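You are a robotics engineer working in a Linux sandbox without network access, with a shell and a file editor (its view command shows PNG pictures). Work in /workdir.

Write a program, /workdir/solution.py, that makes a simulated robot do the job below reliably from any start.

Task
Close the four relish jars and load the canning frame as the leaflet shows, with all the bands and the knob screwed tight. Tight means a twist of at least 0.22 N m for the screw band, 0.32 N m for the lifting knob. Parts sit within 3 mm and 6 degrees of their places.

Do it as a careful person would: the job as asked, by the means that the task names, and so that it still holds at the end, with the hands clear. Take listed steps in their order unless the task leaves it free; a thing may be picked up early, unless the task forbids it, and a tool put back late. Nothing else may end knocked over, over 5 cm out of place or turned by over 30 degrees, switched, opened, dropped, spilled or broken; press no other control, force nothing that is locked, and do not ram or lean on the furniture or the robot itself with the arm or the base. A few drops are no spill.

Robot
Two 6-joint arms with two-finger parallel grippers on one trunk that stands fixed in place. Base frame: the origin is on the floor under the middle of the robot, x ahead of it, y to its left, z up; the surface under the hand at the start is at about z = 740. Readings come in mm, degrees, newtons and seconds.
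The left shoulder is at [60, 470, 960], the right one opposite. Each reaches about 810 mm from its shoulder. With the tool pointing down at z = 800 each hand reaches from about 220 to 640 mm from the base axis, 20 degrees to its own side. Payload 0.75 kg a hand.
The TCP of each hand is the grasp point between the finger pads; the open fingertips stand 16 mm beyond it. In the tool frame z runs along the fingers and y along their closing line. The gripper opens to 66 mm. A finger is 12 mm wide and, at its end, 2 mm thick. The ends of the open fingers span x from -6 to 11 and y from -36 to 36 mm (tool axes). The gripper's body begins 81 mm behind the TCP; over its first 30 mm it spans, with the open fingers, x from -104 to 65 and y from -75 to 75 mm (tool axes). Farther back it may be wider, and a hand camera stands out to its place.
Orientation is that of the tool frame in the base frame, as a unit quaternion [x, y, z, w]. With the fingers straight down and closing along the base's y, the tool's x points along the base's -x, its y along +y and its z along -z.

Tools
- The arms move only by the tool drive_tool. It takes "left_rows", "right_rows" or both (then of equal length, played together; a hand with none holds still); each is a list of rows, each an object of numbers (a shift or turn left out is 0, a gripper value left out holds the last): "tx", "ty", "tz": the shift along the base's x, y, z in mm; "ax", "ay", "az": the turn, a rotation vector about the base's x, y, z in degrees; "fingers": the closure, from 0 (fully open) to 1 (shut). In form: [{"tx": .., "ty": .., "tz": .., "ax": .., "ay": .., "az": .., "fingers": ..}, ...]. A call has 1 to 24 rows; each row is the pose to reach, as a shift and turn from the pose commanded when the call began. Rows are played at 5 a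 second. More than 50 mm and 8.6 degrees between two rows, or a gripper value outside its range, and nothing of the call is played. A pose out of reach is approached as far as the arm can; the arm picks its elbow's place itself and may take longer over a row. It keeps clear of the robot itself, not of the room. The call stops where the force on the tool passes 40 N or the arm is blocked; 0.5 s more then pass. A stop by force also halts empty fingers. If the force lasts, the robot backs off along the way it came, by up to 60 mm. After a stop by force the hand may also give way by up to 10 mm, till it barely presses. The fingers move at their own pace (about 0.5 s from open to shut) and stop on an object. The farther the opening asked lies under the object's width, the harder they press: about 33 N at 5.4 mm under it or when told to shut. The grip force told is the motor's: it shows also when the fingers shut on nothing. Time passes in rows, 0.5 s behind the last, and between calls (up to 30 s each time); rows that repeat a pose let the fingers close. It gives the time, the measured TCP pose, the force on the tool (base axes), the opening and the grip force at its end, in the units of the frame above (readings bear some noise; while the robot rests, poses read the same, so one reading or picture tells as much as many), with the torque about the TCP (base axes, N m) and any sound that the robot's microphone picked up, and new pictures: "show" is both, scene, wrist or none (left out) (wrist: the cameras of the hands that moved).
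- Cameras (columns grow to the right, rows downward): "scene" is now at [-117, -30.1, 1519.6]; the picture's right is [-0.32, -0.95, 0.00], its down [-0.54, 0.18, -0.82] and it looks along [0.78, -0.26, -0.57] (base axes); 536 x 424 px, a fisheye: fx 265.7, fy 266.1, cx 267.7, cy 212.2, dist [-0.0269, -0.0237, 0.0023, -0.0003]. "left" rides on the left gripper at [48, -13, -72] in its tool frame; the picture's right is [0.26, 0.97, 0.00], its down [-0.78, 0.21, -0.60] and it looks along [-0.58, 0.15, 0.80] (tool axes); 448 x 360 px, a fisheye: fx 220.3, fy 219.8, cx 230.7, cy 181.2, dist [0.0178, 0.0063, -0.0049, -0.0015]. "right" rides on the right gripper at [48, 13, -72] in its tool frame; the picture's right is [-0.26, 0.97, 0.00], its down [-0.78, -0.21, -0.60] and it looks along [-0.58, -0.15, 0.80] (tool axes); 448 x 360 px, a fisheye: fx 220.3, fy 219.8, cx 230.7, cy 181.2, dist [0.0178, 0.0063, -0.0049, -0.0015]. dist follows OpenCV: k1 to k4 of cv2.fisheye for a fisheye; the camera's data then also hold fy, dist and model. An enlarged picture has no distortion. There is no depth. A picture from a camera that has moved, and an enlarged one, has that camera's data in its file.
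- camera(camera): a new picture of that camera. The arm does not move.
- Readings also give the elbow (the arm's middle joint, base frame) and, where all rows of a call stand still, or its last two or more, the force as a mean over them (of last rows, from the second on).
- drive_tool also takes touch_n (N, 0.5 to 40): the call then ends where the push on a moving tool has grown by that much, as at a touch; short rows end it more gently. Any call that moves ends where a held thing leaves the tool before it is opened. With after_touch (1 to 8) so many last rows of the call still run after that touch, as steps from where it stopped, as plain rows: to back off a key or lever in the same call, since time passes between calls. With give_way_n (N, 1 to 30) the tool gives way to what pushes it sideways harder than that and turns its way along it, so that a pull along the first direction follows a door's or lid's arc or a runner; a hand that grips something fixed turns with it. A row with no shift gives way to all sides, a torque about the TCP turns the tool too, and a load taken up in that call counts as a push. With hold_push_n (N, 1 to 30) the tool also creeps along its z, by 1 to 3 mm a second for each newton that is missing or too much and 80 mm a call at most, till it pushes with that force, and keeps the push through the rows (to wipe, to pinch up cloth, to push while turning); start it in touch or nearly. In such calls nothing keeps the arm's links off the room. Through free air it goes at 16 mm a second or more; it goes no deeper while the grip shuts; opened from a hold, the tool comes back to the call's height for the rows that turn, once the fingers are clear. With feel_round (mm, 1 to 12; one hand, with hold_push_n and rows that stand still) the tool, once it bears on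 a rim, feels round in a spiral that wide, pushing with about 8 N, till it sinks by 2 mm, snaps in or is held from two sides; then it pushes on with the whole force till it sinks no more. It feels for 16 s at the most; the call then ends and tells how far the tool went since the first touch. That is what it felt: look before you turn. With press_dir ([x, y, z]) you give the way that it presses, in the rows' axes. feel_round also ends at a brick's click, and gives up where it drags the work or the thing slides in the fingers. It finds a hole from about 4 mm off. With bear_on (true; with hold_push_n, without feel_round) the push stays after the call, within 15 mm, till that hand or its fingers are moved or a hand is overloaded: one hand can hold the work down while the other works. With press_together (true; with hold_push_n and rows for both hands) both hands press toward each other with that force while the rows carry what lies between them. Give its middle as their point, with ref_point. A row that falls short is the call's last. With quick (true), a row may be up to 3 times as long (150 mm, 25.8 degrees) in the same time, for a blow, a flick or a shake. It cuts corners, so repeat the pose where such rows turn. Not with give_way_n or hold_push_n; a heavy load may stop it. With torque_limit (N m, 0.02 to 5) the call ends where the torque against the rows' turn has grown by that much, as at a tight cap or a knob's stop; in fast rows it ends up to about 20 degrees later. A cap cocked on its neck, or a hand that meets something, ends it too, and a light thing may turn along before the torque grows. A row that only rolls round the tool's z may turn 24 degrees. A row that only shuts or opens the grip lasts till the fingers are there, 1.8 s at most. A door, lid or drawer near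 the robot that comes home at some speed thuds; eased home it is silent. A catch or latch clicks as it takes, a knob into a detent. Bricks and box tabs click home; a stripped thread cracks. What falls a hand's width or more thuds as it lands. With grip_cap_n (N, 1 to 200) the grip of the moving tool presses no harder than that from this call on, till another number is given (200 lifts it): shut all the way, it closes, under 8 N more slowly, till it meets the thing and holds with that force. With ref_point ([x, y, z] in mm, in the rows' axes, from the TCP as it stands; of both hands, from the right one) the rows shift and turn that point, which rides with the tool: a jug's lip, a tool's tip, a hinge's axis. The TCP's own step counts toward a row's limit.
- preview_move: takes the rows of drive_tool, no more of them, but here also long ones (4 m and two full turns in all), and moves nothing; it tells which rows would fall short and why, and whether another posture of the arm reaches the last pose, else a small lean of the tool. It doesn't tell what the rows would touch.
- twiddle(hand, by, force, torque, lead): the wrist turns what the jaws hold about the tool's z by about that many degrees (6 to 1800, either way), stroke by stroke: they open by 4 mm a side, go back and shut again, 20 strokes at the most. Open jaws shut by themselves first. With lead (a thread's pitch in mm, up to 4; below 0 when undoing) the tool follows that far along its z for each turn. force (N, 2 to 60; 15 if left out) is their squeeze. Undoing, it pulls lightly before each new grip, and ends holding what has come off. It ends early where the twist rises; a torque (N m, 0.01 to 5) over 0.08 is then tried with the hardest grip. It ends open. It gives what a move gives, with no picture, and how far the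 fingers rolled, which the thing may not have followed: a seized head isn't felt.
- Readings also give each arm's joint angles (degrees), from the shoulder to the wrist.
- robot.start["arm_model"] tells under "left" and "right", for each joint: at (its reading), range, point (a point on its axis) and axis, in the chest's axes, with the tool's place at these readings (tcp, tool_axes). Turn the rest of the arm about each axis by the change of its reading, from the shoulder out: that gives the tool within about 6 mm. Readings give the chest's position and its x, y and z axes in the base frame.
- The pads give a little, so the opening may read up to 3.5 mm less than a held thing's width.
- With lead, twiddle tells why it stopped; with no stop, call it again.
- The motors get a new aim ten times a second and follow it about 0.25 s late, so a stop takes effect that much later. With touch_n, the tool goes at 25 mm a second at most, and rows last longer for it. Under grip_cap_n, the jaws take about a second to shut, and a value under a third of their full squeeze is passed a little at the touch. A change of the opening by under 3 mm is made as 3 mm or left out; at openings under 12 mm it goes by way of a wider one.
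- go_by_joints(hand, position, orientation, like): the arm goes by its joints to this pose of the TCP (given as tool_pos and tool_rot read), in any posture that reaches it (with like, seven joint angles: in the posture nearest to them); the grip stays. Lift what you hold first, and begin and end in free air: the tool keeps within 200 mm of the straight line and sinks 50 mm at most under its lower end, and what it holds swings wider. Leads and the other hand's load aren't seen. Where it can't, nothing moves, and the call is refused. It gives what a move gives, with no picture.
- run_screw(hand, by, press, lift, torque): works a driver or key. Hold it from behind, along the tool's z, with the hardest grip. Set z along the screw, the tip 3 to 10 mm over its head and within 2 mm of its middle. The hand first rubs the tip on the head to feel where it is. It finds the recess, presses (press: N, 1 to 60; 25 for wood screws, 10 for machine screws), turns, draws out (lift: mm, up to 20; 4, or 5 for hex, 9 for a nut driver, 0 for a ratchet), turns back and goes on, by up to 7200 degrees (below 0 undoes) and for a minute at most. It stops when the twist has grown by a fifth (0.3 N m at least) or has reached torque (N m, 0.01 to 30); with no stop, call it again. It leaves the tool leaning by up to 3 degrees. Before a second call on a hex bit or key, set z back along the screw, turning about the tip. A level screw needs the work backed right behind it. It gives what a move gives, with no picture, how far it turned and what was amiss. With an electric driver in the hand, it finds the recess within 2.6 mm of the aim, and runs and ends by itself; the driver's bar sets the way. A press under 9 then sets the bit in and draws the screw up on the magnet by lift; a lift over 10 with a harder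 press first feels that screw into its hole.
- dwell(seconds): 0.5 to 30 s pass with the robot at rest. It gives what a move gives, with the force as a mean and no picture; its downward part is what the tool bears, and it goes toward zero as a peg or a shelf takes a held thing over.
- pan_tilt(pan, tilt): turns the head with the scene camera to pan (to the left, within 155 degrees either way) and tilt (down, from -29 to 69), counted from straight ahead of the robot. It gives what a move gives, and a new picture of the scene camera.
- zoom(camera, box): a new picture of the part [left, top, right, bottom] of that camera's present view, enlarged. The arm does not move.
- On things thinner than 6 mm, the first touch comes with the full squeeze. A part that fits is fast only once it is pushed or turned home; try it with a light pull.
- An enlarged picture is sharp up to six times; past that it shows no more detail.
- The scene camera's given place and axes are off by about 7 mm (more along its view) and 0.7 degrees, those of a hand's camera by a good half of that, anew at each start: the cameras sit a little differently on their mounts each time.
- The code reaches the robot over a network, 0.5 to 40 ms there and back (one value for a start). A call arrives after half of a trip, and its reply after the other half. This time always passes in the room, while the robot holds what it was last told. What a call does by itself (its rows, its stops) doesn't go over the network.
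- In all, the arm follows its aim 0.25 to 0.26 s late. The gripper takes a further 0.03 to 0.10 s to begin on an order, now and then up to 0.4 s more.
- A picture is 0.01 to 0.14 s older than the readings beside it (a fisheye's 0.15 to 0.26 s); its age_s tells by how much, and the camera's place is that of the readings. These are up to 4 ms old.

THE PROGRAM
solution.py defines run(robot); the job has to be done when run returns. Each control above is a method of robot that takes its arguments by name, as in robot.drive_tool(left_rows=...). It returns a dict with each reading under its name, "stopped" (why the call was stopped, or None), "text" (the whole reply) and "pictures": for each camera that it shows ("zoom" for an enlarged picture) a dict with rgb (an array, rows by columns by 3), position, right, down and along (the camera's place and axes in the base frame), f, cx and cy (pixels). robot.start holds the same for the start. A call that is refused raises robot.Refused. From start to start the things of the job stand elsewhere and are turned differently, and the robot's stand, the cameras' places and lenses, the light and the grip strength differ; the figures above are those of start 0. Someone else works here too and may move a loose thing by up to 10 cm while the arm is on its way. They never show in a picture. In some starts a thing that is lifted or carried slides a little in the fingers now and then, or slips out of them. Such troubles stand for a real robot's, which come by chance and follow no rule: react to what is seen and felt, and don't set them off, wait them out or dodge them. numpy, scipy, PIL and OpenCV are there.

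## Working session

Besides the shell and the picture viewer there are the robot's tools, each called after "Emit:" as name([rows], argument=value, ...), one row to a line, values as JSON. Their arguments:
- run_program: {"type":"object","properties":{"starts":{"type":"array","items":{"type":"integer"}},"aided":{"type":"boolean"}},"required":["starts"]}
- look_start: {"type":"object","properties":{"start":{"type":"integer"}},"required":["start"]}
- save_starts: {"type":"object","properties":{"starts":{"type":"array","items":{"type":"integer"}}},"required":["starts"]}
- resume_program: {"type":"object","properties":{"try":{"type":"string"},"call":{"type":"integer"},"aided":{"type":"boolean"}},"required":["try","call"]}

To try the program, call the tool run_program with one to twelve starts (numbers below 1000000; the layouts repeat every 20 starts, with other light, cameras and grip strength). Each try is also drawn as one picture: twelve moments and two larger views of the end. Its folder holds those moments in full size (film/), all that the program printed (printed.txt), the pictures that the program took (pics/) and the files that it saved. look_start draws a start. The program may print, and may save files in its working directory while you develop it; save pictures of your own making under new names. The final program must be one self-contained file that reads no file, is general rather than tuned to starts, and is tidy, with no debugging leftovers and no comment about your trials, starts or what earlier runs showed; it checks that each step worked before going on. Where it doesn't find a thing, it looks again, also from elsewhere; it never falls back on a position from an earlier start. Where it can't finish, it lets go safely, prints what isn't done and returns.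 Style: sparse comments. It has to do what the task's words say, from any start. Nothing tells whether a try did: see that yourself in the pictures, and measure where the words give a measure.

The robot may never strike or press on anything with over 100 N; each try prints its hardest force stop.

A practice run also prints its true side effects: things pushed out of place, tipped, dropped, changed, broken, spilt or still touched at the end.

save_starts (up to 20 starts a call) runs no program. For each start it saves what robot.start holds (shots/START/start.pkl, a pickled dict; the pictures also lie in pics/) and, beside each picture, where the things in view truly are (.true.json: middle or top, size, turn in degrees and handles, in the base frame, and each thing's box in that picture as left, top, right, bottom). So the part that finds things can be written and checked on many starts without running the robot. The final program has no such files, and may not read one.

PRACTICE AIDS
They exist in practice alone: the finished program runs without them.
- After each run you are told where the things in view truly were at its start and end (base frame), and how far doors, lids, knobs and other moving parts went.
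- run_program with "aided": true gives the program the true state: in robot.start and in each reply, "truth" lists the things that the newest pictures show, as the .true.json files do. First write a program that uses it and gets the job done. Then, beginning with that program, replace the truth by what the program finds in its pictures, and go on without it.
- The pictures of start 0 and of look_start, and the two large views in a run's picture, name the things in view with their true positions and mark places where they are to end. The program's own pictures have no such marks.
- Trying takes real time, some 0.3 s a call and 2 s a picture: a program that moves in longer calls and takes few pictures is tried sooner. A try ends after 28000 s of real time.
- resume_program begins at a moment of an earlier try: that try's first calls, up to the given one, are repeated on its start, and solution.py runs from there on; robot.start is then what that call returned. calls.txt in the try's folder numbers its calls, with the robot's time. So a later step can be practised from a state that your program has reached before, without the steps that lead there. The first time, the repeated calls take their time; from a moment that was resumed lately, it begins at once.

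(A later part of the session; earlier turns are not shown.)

View /workdir/tmp/a.png

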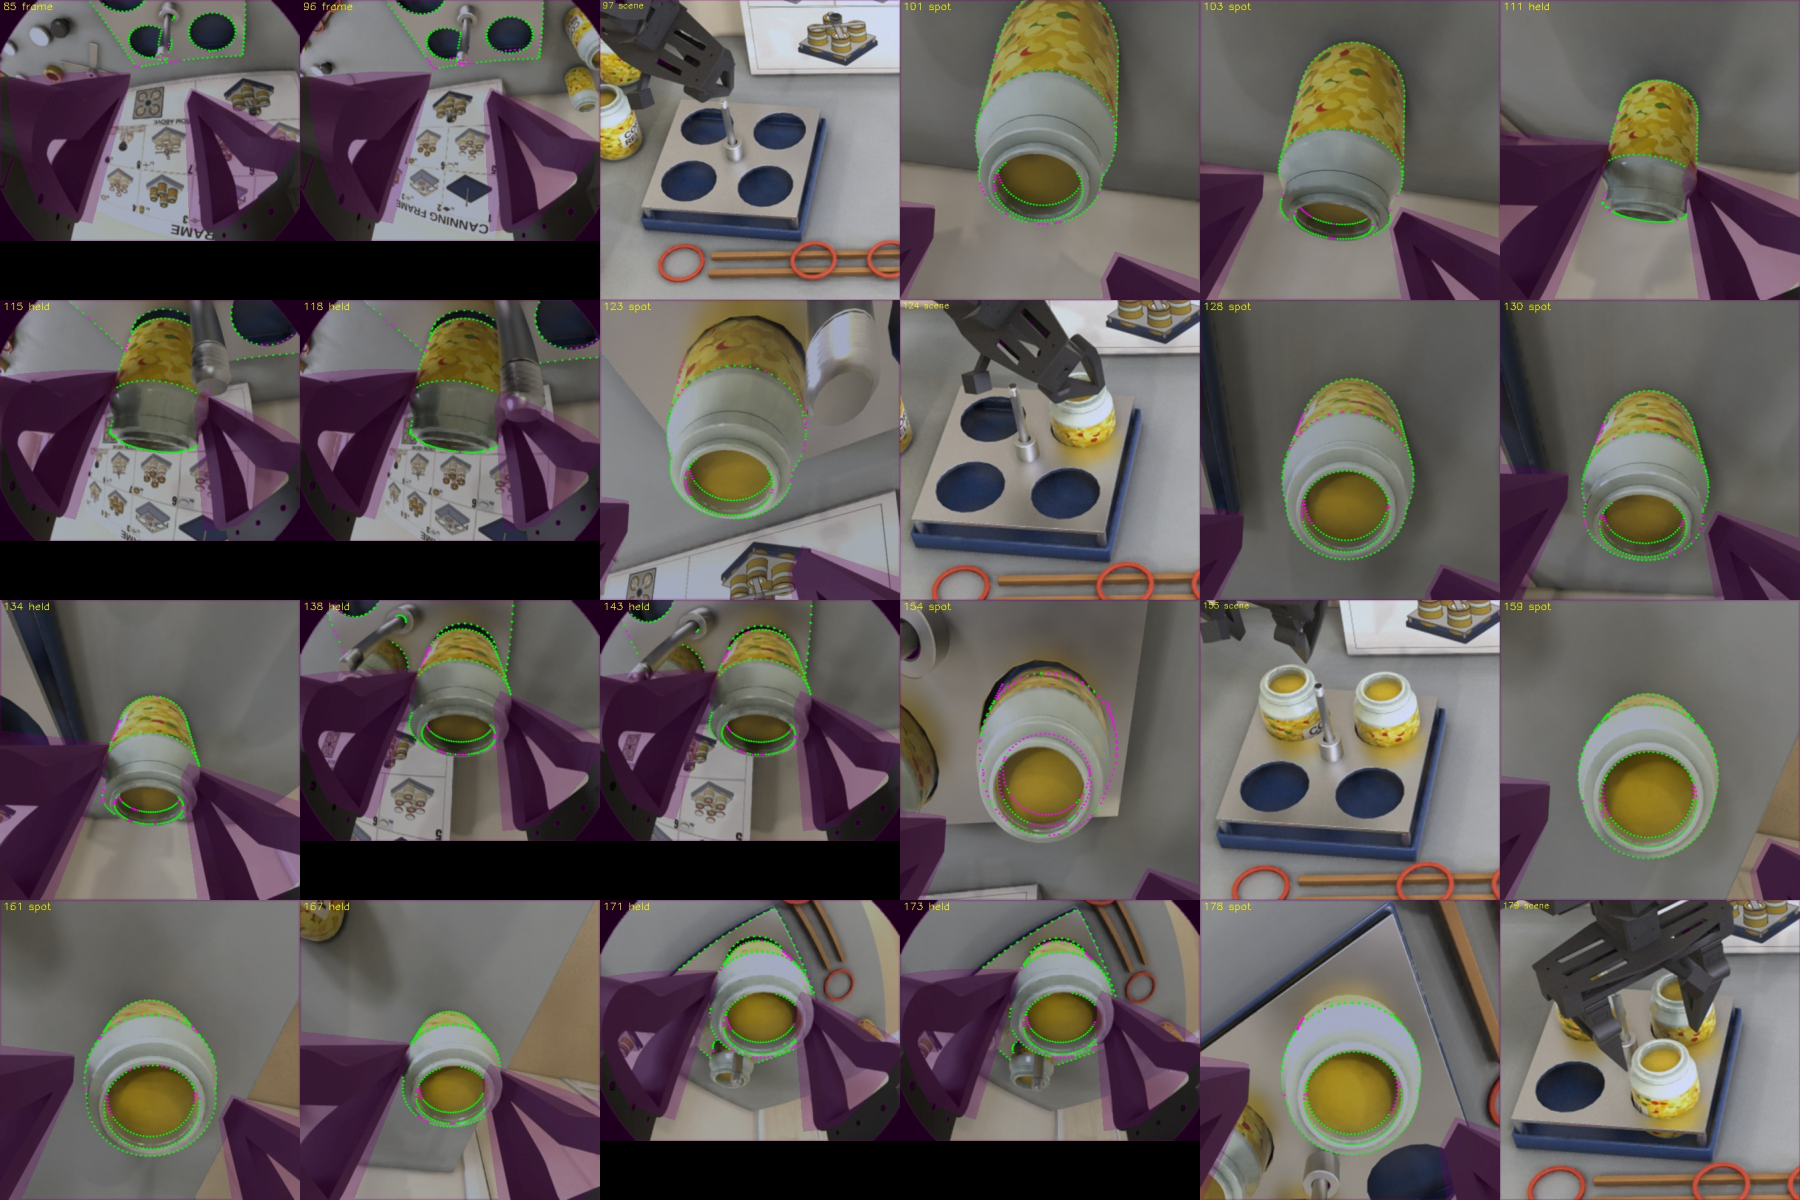

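```bash
cd /workdir; ls; wc -l src/* dev/*; cat mk.sh; cat src/a_geom.py src/b_shapes.py
```

```text
__pycache__
dbg.py
dev
last.sh
mk.sh
pics
runs
shots
solution.py
src
start0
tmp
   94 src/a_geom.py
  190 src/b_shapes.py
  214 src/c_vision.py
  196 src/d_arm.py
  137 src/e_bench.py
   16 dev/an8.py
   38 dev/an8b.py
   31 dev/an8c.py
   18 dev/an8d.py
   15 dev/an8e.py
  143 dev/devlib.py
   32 dev/dims.py
   12 dev/dump.py
   35 dev/e1.py
   23 dev/e10.py
   11 dev/e11.py
   36 dev/e2.py
   33 dev/e3.py
   34 dev/e4.py
   39 dev/e5.py
    3 dev/e6.py
   14 dev/e7.py
   15 dev/e8.py
   18 dev/e9.py
   22 dev/kin0.py
   64 dev/lib0.py
    3 dev/load.py
   10 dev/mont.py
   22 dev/stats.py
   29 dev/util.py
 1547 total
#!/bin/bash
# mk.sh EXPERIMENT [checkpoint.pkl]
cd /workdir
cat src/[a-f]_*.py dev/devlib.py > solution.py
if [ -n "$2" ]; then echo "BLOB='$(base64 -w0 $2)'" >> solution.py; python -c "import pickle;print('call',pickle.load(open('$2','rb'))['n'])"; fi
cat dev/$1.py >> solution.py
python -m py_compile solution.py
from functools import lru_cache

import cv2
import numpy as np
from scipy.optimize import least_squares
from scipy.spatial.transform import Rotation

TABLE = 740.0
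UP = np.array([0.0, 0.0, 1.0])


# ---------------------------------------------------------------- geometry

def rot(vector):
    return Rotation.from_rotvec(np.radians(vector)).as_matrix()


def rotvec(R):
    return np.degrees(Rotation.from_matrix(R).as_rotvec())


def frame(p=(0, 0, 0), R=None):
    T = np.eye(4)
    T[:3, 3] = p
    if R is not None:
        T[:3, :3] = R
    return T


def standing(x, y, z=TABLE, yaw=0.0):
    return frame((x, y, z), rot((0, 0, yaw)))


def inv(T):
    return frame(-T[:3, :3].T @ T[:3, 3], T[:3, :3].T)


def apply(T, P):
    return np.asarray(P, float) @ T[:3, :3].T + T[:3, 3]


def unit(v):
    return v / np.maximum(np.linalg.norm(v, axis=-1, keepdims=True), 1e-9)


def norm(v):
    return float(np.linalg.norm(v))


def nudged(T, step):
    """The frame shifted (mm) and turned about its origin (degrees), in outer axes."""
    return frame(T[:3, 3] + step[:3], rot(step[3:]) @ T[:3, :3])


def offset(T, origin):
    return np.r_[T[:3, 3] - origin[:3, 3], rotvec(T[:3, :3] @ origin[:3, :3].T)]


def yaw_of(T):
    return float(np.degrees(np.arctan2(T[1, 0] - T[0, 1], T[0, 0] + T[1, 1])))


def lean_of(T):
    return float(np.degrees(np.arccos(np.clip(T[2, 2], -1, 1))))


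def wrap(angle, period=360.0):
    return (angle + period / 2) % period - period / 2


def bearing(v):
    return float(np.degrees(np.arctan2(v[1], v[0])))


def heading(angle):
    return np.array([np.cos(np.radians(angle)), np.sin(np.radians(angle)), 0.0])



def line(start, end, shift, turn):
    """Poses from just after start up to end, in steps no longer than these."""
    way = offset(end, start)
    n = int(max(1, np.ceil(norm(way[:3]) / shift), np.ceil(norm(way[3:]) / turn)))
    return [nudged(start, way * k / n) for k in range(1, n + 1)]


def pointing(facing, lean=0.0, roll=0.0):
    """The tool's axes: fingers down, leaning toward that bearing, and rolled about themselves."""
    return rot((0, 0, facing)) @ rot((0, 180 - lean, 0)) @ rot((0, 0, roll))


def camera_pose(picture):
    axes = np.array([picture["right"], picture["down"], picture["along"]]).T
    return frame(picture["position"], Rotation.from_matrix(axes).as_matrix())

# ---------------------------------------------------------------- the parts' shapes

GROUND, METAL, BLUE, GLASS, YELLOW, RED, WHITE, GOLD, BLACK, SHADE = range(10)
COLOURS = np.array([(1, 1, 1), (1.2, 1.1, 1.08), (.35, .48, .8), (1.12, 1.25, 1.18), (1.35, 1.1, .3),
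                    (1.35, .45, .35), (1.9, 1.8, 1.7), (1.15, .88, .35), (.33, .3, .3), (.5, .5, .48)])


def circle(r, z, x=0.0, y=0.0, n=72):
    a = (np.arange(n) + .5) * 2 * np.pi / n
    c, s = np.cos(a), np.sin(a)
    return np.c_[x + r * c, y + r * s, np.full(n, z)], np.c_[-s, c, 0 * a]


def segment(a, b, n):
    a, b = np.array(a, float), np.array(b, float)
    return a + np.outer((np.arange(n) + .5) / n, b - a), np.tile(unit(b - a), (n, 1))


def flanks(eye, r, z0, z1, n):
    """The two outlines of an upright cylinder as seen from the eye."""
    spread = np.degrees(np.arccos(min(1.0, r / max(norm(eye[:2]), 1e-6))))
    sides = [r * heading(bearing(eye) + s * spread) for s in (-1, 1)]
    return [segment(p + z0 * UP, p + z1 * UP, n) for p in sides]


def fourfold(curves):
    turns = [rot((0, 0, 90 * k)).T for k in range(4)]
    return [(P @ R, D @ R) for R in turns for P, D in curves]


class Shape:
    """Edges and materials of a part; its origin is the middle of its underside."""
    GRAIN = 0.2

    def __init__(self, radius, height, sections, curves, cylinders=(), solid=None):
        self.radius, self.height, self.cylinders, self.solid = radius, height, cylinders, solid
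        self.curves = curves
        self.grid = np.zeros((int(height / self.GRAIN) + 3, int(radius / self.GRAIN) + 3), np.uint8)
        for material, outline in sections:
            if len(outline) == 4 and np.isscalar(outline[0]):
                r0, r1, z0, z1 = outline
                outline = [(r0, z0), (r1, z0), (r1, z1), (r0, z1)]
            corners = np.round((np.array(outline) / self.GRAIN + (0, 1)) * 16).astype(np.int32)
            cv2.fillPoly(self.grid, [corners], material, shift=4)

    def edges(self, eye):
        curves = self.curves + [c for wall in self.cylinders for c in flanks(eye, *wall)]
        return np.vstack([c[0] for c in curves]), np.vstack([c[1] for c in curves])

    def material(self, P):
        rows = np.clip(P[..., 2] / self.GRAIN + 1.5, 0, self.grid.shape[0] - 1).astype(int)
        cols = np.minimum(np.hypot(P[..., 0], P[..., 1]) / self.GRAIN + .5, self.grid.shape[1] - 1).astype(int)
        found = self.grid[rows, cols]
        if self.solid:
            found = np.maximum(found, self.solid(P[..., 0], np.abs(P[..., 1]), P[..., 2]))
        return found



def square(half, z):
    return fourfold([segment((half, -half, z), (half, half, z), 24)])


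def base_solid(x, y, z):
    out = np.maximum(np.abs(x), y)
    return BLUE * ((out < 85) & (z > 0) & (z < 14) & ((z < 4) | (out > 82)))


def plate_solid(x, y, z):
    return METAL * ((np.maximum(np.abs(x), y) < 81) & (z > 28.5) & (z < 30) & (np.hypot(x, y) > 4.6)
                    & (np.hypot(np.abs(x) - PITCH, y - PITCH) > 28.8))


def cross_solid(x, y, z):
    return METAL * ((np.maximum(np.abs(x), y) < 84.2) & (np.minimum(np.abs(x), y) < 8) & (z > 0) & (z < 1.5)
                    & (np.hypot(x, y) > 4.8))


def finger_shape(gap):
    """Both fingers, with the origin between their tips."""
    tip = np.array([(-2, 0, 0), (8.5, 0, 0), (8.5, .1, 0), (-2, .1, 0)])
    root = np.array([(-13.5, 2.9, -36), (19.1, 2.9, -36), (16.2, 13.9, -36), (-13.5, 13.9, -36)])

    def solid(x, y, z):
        t = -z / 36
        across = (y - gap / 2 - 2.9 * t) / (.1 + 10.9 * np.maximum(t, 0))
        return BLACK * ((t > 0) & (t < 1.6) & (across > 0) & (across < 1) & (x > -2 - 11.5 * t)
                        & (x < 8.5 + (10.6 - 2.9 * across) * t))

    curves = []
    for mirror in ((1, 1, 1), (1, -1, 1)):
        a, b = ((P + (0, gap / 2, 0)) * mirror for P in (tip, root))
        curves += [segment(a[k], b[k], 20) for k in range(4)] + [segment(a[k], a[k + 1], 6) for k in (0, 2)]
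    return Shape(80, 1, [], curves, solid=solid)


PITCH = 41.0
SHAPES = {
    "base": Shape(121, 118, [(METAL, (0, 4.1, 4, 116))],
                  square(85, 0) + square(85, 14) + fourfold([segment((85, 85, 0), (85, 85, 14), 3)])
                  + [circle(4.1, 116, n=16)], [(4.1, 10, 106, 24)], base_solid),
    "plate": Shape(115, 50, [(METAL, (4.6, 9.9, 30, 50)), (SHADE, (0, 4.6, 30, 48))],
                   square(81, 28.5) + square(81, 30) + [circle(r, 49.7, n=30) for r in (4.6, 9.9)]
                   + fourfold([circle(28.8, z, PITCH, PITCH, 36) for z in (28.5, 30)]),
                   [(9.9, 30, 50, 6)], plate_solid),
    "jar": Shape(29, 75, [(GLASS, [(0, 0), (28.2, 0), (28.2, 54.3), (23.7, 65), (23.7, 71.4), (19.3, 71.4),
                                   (19.3, 75), (17.05, 75), (17.05, 50), (0, 50)]),
                          (YELLOW, (27.2, 28.2, 4, 52.5)), (SHADE, (17.05, 17.65, 66.2, 74.4)),
                          (YELLOW, (0, 17.75, 40, 66.2))],
                 [circle(*c) for c in ((28.2, 4), (28.2, 52.5), (28.2, 54.3), (23.7, 71.4), (17.05, 74.4),
                                       (16.9, 66.2), (19.3, 74.4))], [(28.2, 6, 52.5, 14), (23.7, 65, 71.4, 3)]),
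    "ring": Shape(24, 4, [(RED, (19.7, 23.6, 0, 4))], [circle(r, z) for r in (19.7, 23.6) for z in (.4, 3.6)]),
    "lid": Shape(24, 12, [(WHITE, [(0, 0), (16, 0), (16, 8), (23.4, 8), (23.4, 11.5), (22.7, 12), (0, 12)])],
                 [circle(23.4, 8), circle(23.4, 11.5)], [(23.4, 8, 11.5, 2)]),
    "band": Shape(28, 19, [(GOLD, [(24, 0), (26.8, 0), (26.8, 18.4), (26.3, 19), (17.85, 19), (17.85, 16.5),
                                   (24, 16.5)]), (SHADE, (0, 23.8, 0, .5))],
                  [circle(*c) for c in ((26.8, .2), (26.8, 18.4), (17.85, 18.6), (17.85, 16.5))],
                  [(26.8, 0, 18.4, 8)]),
    "cross": Shape(90, 18, [(METAL, (4.8, 11, 0, 18)), (SHADE, (0, 4.8, 0, 16))],
                   fourfold([segment((14, y, z), (84.2, y, z), 14) for y in (-8, 8) for z in (0, 1.5)]
                            + [segment((84.2, -8, z), (84.2, 8, z), 4) for z in (0, 1.5)])
                   + [circle(r, 17.7, n=30) for r in (4.8, 11)], [(11, 1.5, 18, 6)], cross_solid),
    "knob": Shape(20, 24, [(BLACK, [(0, 0), (9.5, 0), (9.5, 12), (18.2, 12), (18.2, 19.5), (14.8, 24), (0, 24)])],
                  [circle(9.5, 0, n=40), circle(18.2, 12), circle(18.2, 19.5), circle(14.8, 24)],
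                  [(18.2, 12, 19.5, 5), (9.5, 0, 12, 4)]),
}


# ---------------------------------------------------------------- keeping clear

class Bulk:
    """The room a thing takes: upright tubes (r0, r1, z0, z1) and boxes (half x, half y, z0, z1)."""

    def __init__(self, tubes=(), boxes=()):
        self.tubes, self.boxes = tubes, boxes
        self.radius = max([t[1] for t in tubes] + [np.hypot(*b[:2]) for b in boxes])
        rims = [circle(r, z, n=int(r) + 6)[0] for _, r, *heights in tubes for z in heights]
        slabs = [lattice((-x, -y, z0), (x, y, z1), 12) for x, y, z0, z1 in boxes if x < 100 and y < 100]
        self.points = np.vstack(rims + slabs + [np.zeros((1, 3))])

    def distance(self, P):
        r, x, y, z = np.hypot(P[:, 0], P[:, 1]), np.abs(P[:, 0]), np.abs(P[:, 1]), P[:, 2]
        gaps = [(np.maximum(r - r1, r0 - r if r0 else -r1), np.maximum(z0 - z, z - z1)) for r0, r1, z0, z1 in self.tubes]
        gaps += [(x - hx, y - hy, np.maximum(z0 - z, z - z1)) for hx, hy, z0, z1 in self.boxes]
        return min(float(np.min(np.linalg.norm(np.maximum(g, 0), axis=0) + np.minimum(np.max(g, 0), 0))) for g in gaps)


def lattice(low, high, step):
    ticks = [np.linspace(a, b, int(np.ceil((b - a) / step)) + 1) for a, b in zip(low, high)]
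    return np.stack(np.meshgrid(*ticks), -1).reshape(-1, 3)


@lru_cache(maxsize=None)
def hand_points(opening):
    """Points on the fingers, the camera and the gripper's body, in the tool's frame."""
    depth = (-81, -45, -20, 16)
    fingers = []
    for z in np.linspace(-81, 16, 21):
        x0, x1, y0, y1 = (np.interp(z, depth, v) for v in ((-32, -28, -14, -2.5), (32, 29, 19, 9), (3, 3, 2.5, 0),
                                                           (36, 23, 14, 1.5)))
        fingers.append(lattice((x0, y0, z), (x1, y1, z), 8) + (0, opening / 2, 0))
    fingers = np.vstack(fingers)
    return np.vstack([fingers, fingers * (1, -1, 1), lattice((32, -32, -81), (66, 32, -62), 10),
                      lattice((-104, -75, -81), (65, 75, -81), 11), lattice((-110, -75, -130), (65, 75, -105), 30)])


BULKS = {
    "base": Bulk([(0, 4.1, 0, 118)], [(85, 85, 0, 14)]),
    "plate": Bulk([(0, 9.9, 30, 50)], [(81, 81, 0, 30)]),
    "jar": Bulk([(0, 28.2, 0, 57), (0, 23.7, 57, 75)]),
    "ring": Bulk([(19.7, 23.6, 0, 4)]),
    "lid": Bulk([(0, 16.5, 0, 8), (0, 23.4, 8, 12)]),
    "band": Bulk([(0, 26.8, 0, 19)]),
    "cross": Bulk([(0, 11, 0, 18)], [(84.2, 8, 0, 2), (8, 84.2, 0, 2)]),
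    "knob": Bulk([(0, 9.5, 0, 12), (0, 18.2, 12, 24)]),
    "rail": Bulk([], [(4, 152, 0, 8)]),
    "leaflet": Bulk([], [(100, 235, 0, 400)]),
    "wall": Bulk([], [(100, 1500, 0, 900)]),
}


def clearance(P, parts, enough=40.0):
    """How far these points stay from the parts, up to a distance that is enough."""
    low, high = P[:, :2].min(0), P[:, :2].max(0)
    for part in parts:
        bulk, middle = BULKS[part.kind], part.at[:2]
        if norm(np.clip(middle, low, high) - middle) < bulk.radius + enough + 20:
            enough = min(enough, bulk.distance(apply(inv(part.pose), P)))
    return enough
```

```bash
cd /workdir; cat src/c_vision.py
```

```text
# ---------------------------------------------------------------- fitting shapes to pictures

class Part:
    def __init__(self, kind, pose, shape=None):
        self.kind, self.pose = kind, pose
        self.shape = shape or SHAPES.get(kind)

    @property
    def at(self):
        return self.pose[:3, 3]


class View:
    """A picture, scaled so that the table is neutral grey, and the camera's pose."""

    def __init__(self, picture, grey=None):
        self.rgb = cv2.GaussianBlur(picture["rgb"].astype(np.float32), (0, 0), .7)
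        if grey is not None:
            self.rgb /= np.float32(grey)
        self.size = np.array(self.rgb.shape[1::-1])
        self.focal = np.array([picture["f"], picture.get("fy", picture["f"])])
        self.centre = np.array([picture["cx"], picture["cy"]])
        self.dist = picture.get("dist")
        self.pose = camera_pose(picture)
        self.clear = cv2.erode((picture["rgb"].max(2) > 6).astype(np.uint8), np.ones((5, 5), np.uint8),
                               borderValue=0)

    @property
    def eye(self):
        return self.pose[:3, 3]

    def pixels(self, P):
        P = (P - self.eye) @ self.pose[:3, :3]
        if self.dist is None:
            scale = 1 / np.maximum(P[..., 2], 1e-3)
        else:
            r = np.maximum(np.hypot(P[..., 0], P[..., 1]), 1e-6)
            t = np.minimum(np.arctan2(r, P[..., 2]), 1.5)
            scale = t * np.polyval(np.r_[self.dist[::-1], 1], t * t) / r
        return P[..., :2] * scale[..., None] * self.focal + self.centre

    def box(self, point, radius):
        half = int(np.clip(radius / norm(point - self.eye) * self.focal[0], 30, 150))
        middle = np.clip(self.pixels(np.array(point, float)), half, self.size - half).astype(int)
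        return [*(middle - half).tolist(), *(middle + half).tolist()]

    def sample(self, uv, image=None):
        uv = np.clip(uv, -9, 9999).astype(np.float32)
        return cv2.remap(self.rgb if image is None else image, uv[..., 0], uv[..., 1], cv2.INTER_LINEAR)

    def faces(self, part):
        r, h = part.shape.radius * .7, part.shape.height
        P = apply(part.pose, [(0, 0, 0), (0, 0, h), (r, 0, h), (-r, 0, h), (0, r, h), (0, -r, h)])
        return bool(self.shows(self.pixels(P)[None]).any())

    def hide(self, corners):
        """Leaves out what lies behind the hull of these points."""
        t = np.linspace(0, 1, 7)[:, None, None, None]
        uv = self.pixels((corners[:, None] * t + corners * (1 - t)).reshape(-1, 3))
        cv2.fillConvexPoly(self.clear, cv2.convexHull(np.clip(uv, -3000, 3000).astype(np.int32)), 0)

    def shows(self, uv):
        return self.sample(uv.reshape(-1, uv.shape[-2], 2), self.clear).reshape(uv.shape[:-1]) > 0


def first_hits(eye, P, parts):
    """Material, owner and depth beyond P of what the rays from the eye through P meet."""
    depths = np.r_[np.arange(-110, -14, 1.5), np.arange(-14, 14, .5), np.arange(14, 90, 1.5)]
    rays = unit(P - eye)
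    material, owner, depth = np.zeros(len(P), int), np.full(len(P), -1), np.full(len(P), 1e3)
    for k, part in enumerate(parts):
        shape = part.shape
        to_middle = apply(part.pose, (0, 0, shape.height / 2)) - P
        reach = np.hypot(shape.radius, shape.height / 2)
        near = np.flatnonzero((np.linalg.norm(np.cross(to_middle, rays), axis=1) < reach)
                              & (np.abs(np.sum(to_middle * rays, 1)) < reach + 110))
        if not len(near):
            continue
        start, way = apply(inv(part.pose), P[near]), rays[near] @ part.pose[:3, :3]
        met = shape.material(start[:, None] + way[:, None] * depths[:, None])
        first = (met > 0).argmax(1)
        met = met[np.arange(len(near)), first]
        nearer = (met > 0) & (depths[first] < depth[near])
        i = near[nearer]
        material[i], owner[i], depth[i] = met[nearer], k, depths[first][nearer]
    return material, owner, depth


class Outline:
    """The edge points of a part that a view should show, and the colour step at each."""

    def __init__(self, view, part, others=()):
        self.view, self.part = view, part
        parts = [part] + [p for p in others if p is not part]
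        local, along = part.shape.edges(apply(inv(part.pose), view.eye))
        self.index = np.flatnonzero(view.shows(view.pixels(apply(part.pose, local))[None])[0])
        local, along = local[self.index], along[self.index]
        P = apply(part.pose, local)
        side = unit(np.cross(P - view.eye, along @ part.pose[:3, :3].T))
        (m0, o0, d0), (m1, o1, d1) = (first_hits(view.eye, P + s * .4 * side, parts) for s in (1, -1))
        keep = (np.where(d0 < d1, o0, o1) == 0) & (np.minimum(d0, d1) < 4) & (np.maximum(d0, d1) > -1) & (m0 != m1)
        step = (COLOURS[m0] - COLOURS[m1])[keep]
        hue = step - step.mean(1, keepdims=True)
        tinted = np.linalg.norm(hue, axis=1) > .25
        step[tinted] = hue[tinted] + .15 * (step - hue)[tinted]
        self.cue = unit(step)
        self.either_way = (np.maximum(m0, m1)[keep] <= GLASS) & (m0[keep] != BLUE) & (m1[keep] != BLUE)
        self.cue[self.either_way] = 3 ** -.5
        self.index, self.local = self.index[keep], local[keep]
        self.along, self.side = along[keep], side[keep] @ part.pose[:3, :3]

    def __len__(self):
        return len(self.local)

    def project(self):
        pose, view = self.part.pose, self.view
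        P = apply(pose, self.local)
        uv = view.pixels(P)
        slope = np.stack([view.pixels(P + .1 * e) - uv for e in np.eye(3)], 2) * 10
        tangent = unit(np.einsum("nij,nj->ni", slope, self.along @ pose[:3, :3].T))
        normal = tangent[:, ::-1] * (1, -1)
        gain = np.einsum("ni,nij->nj", normal, slope)
        sign = np.sign(np.sum(gain * (self.side @ pose[:3, :3].T), 1))[:, None]
        return P, uv, normal * sign, gain * sign

    def strength(self, ahead, behind):
        rise = np.sum((ahead - behind) * self.cue[:, None], 2) / ((ahead + behind).mean(2) / 2 + .25)
        return np.where(self.either_way[:, None], np.abs(rise), rise)

    def measure(self, span):
        """For each point, how many pixels off its edge lies, and how distinct it is."""
        P, uv, normal, gain = self.project()
        steps = np.arange(-span - 2, span + 3.)
        spots = uv[:, None] + normal[:, None] * steps[:, None]
        colours, shown = self.view.sample(spots), self.view.shows(spots)
        rise = np.sum((colours[:, 2:] - colours[:, :-2]) * self.cue[:, None], 2)
        rise /= colours.mean((1, 2))[:, None] + .25
        rise = np.where(self.either_way[:, None], np.abs(rise), rise) * shown[:, 1:-1]
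        peak = (rise[:, 1:-1] >= rise[:, :-2]) & (rise[:, 1:-1] > rise[:, 2:])
        best = (rise[:, 1:-1] * peak * np.exp(-.5 * (steps[2:-2] / span) ** 2)).argmax(1)
        n = np.arange(len(P))
        a, b, c = (rise[n, best + k] for k in range(3))
        off = steps[best + 2] + np.clip(.5 * (c - a) / np.maximum(2 * b - a - c, 1e-6), -.5, .5)
        return P, gain, off, np.clip(b * peak[n, best] / .08 - .25, 0, 1)

    def support(self):
        """The share of the points that lie on an edge of the right kind."""
        if len(self) < 8:
            return 0.0
        _, _, off, clarity = self.measure(4)
        return float(np.mean(clarity * (np.abs(off) < 1.5)))

    def scores(self, shifts, width):
        """Edge evidence for the part moved by each of the shifts."""
        P, _, normal, _ = self.project()
        uv = self.view.pixels(P[:, None] + shifts)
        image = cv2.GaussianBlur(self.view.rgb, (0, 0), .6 * width)
        ahead, behind = (self.view.sample(uv + s * width * normal[:, None], image) for s in (1, -1))
        return np.mean(np.tanh(self.strength(ahead, behind) / .25) * self.view.shows(uv), 0)


def square_grid(half, step):
    ticks = np.arange(-half, half + step / 2, step)
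    x, y = np.meshgrid(ticks, ticks)
    return np.c_[x.ravel(), y.ravel(), np.zeros(x.size)]


def seek(view, part, others, half):
    """The level shift, up to half either way, that lays the part best on the picture."""
    outline = Outline(view, part, others)
    if len(outline) < 8:
        return np.zeros(3), 0.0
    step = max(1.0, half / 14)
    shifts = square_grid(half, step)
    width = max(1.5, step * view.focal[0] / norm(part.at - view.eye))
    scores = outline.scores(shifts, width)
    return shifts[scores.argmax()], float(scores.max())


def fit(views, loose, others=(), spans=(8, 6, 4, 3, 2, 2)):
    """Moves parts and views till the parts' edges lie on the pictures' edges.

    loose maps each to its prior: a pose and the spread of its six coordinates.
    Returns the outlines and the covariance that is left."""
    column = {thing: slice(6 * k, 6 * k + 6) for k, thing in enumerate(loose)}
    stiffness = np.concatenate([1 / np.square(np.array(spread, float)) for _, spread in loose.values()])
    parts = [p for p in loose if isinstance(p, Part)]
    scene = parts + [p for p in others if p not in loose]
    outlines, hessian = [], np.diag(stiffness)
    for turn, span in enumerate(spans):
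        if turn in (0, len(spans) // 2):
            outlines = [Outline(v, p, scene) for v in views for p in parts if v.faces(p)]
            outlines = [o for o in outlines if len(o) > 5]
        if not outlines:
            break
        rows, offs, weights = [], [], []
        for o in outlines:
            P, gain, off, clarity = o.measure(span)
            row = np.zeros((len(P), len(stiffness)))
            row[:, column[o.part]] = np.c_[gain, np.radians(np.cross(P - o.part.at, gain))]
            if o.view in column:
                row[:, column[o.view]] = -np.c_[gain, np.radians(np.cross(P - o.view.eye, gain))]
            rows.append(row), offs.append(off), weights.append(clarity)
        A, off, clarity = np.vstack(rows), np.concatenate(offs), np.concatenate(weights)
        strayed = np.concatenate([offset(thing.pose, prior[0]) for thing, prior in loose.items()])
        step = np.zeros(len(stiffness))
        for scale in np.array([.8, .5, .35, .3]) * span:
            w = clarity / (1 + ((off - A @ step) / scale) ** 2) ** 2 / max(1.0, span / 3) ** 2
            hessian = A.T @ (A * w[:, None]) + np.diag(stiffness)
            step = np.linalg.solve(hessian, A.T @ (w * off) - stiffness * strayed)
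        for thing in loose:
            thing.pose = nudged(thing.pose, step[column[thing]])
    return outlines, np.linalg.inv(hessian)
```

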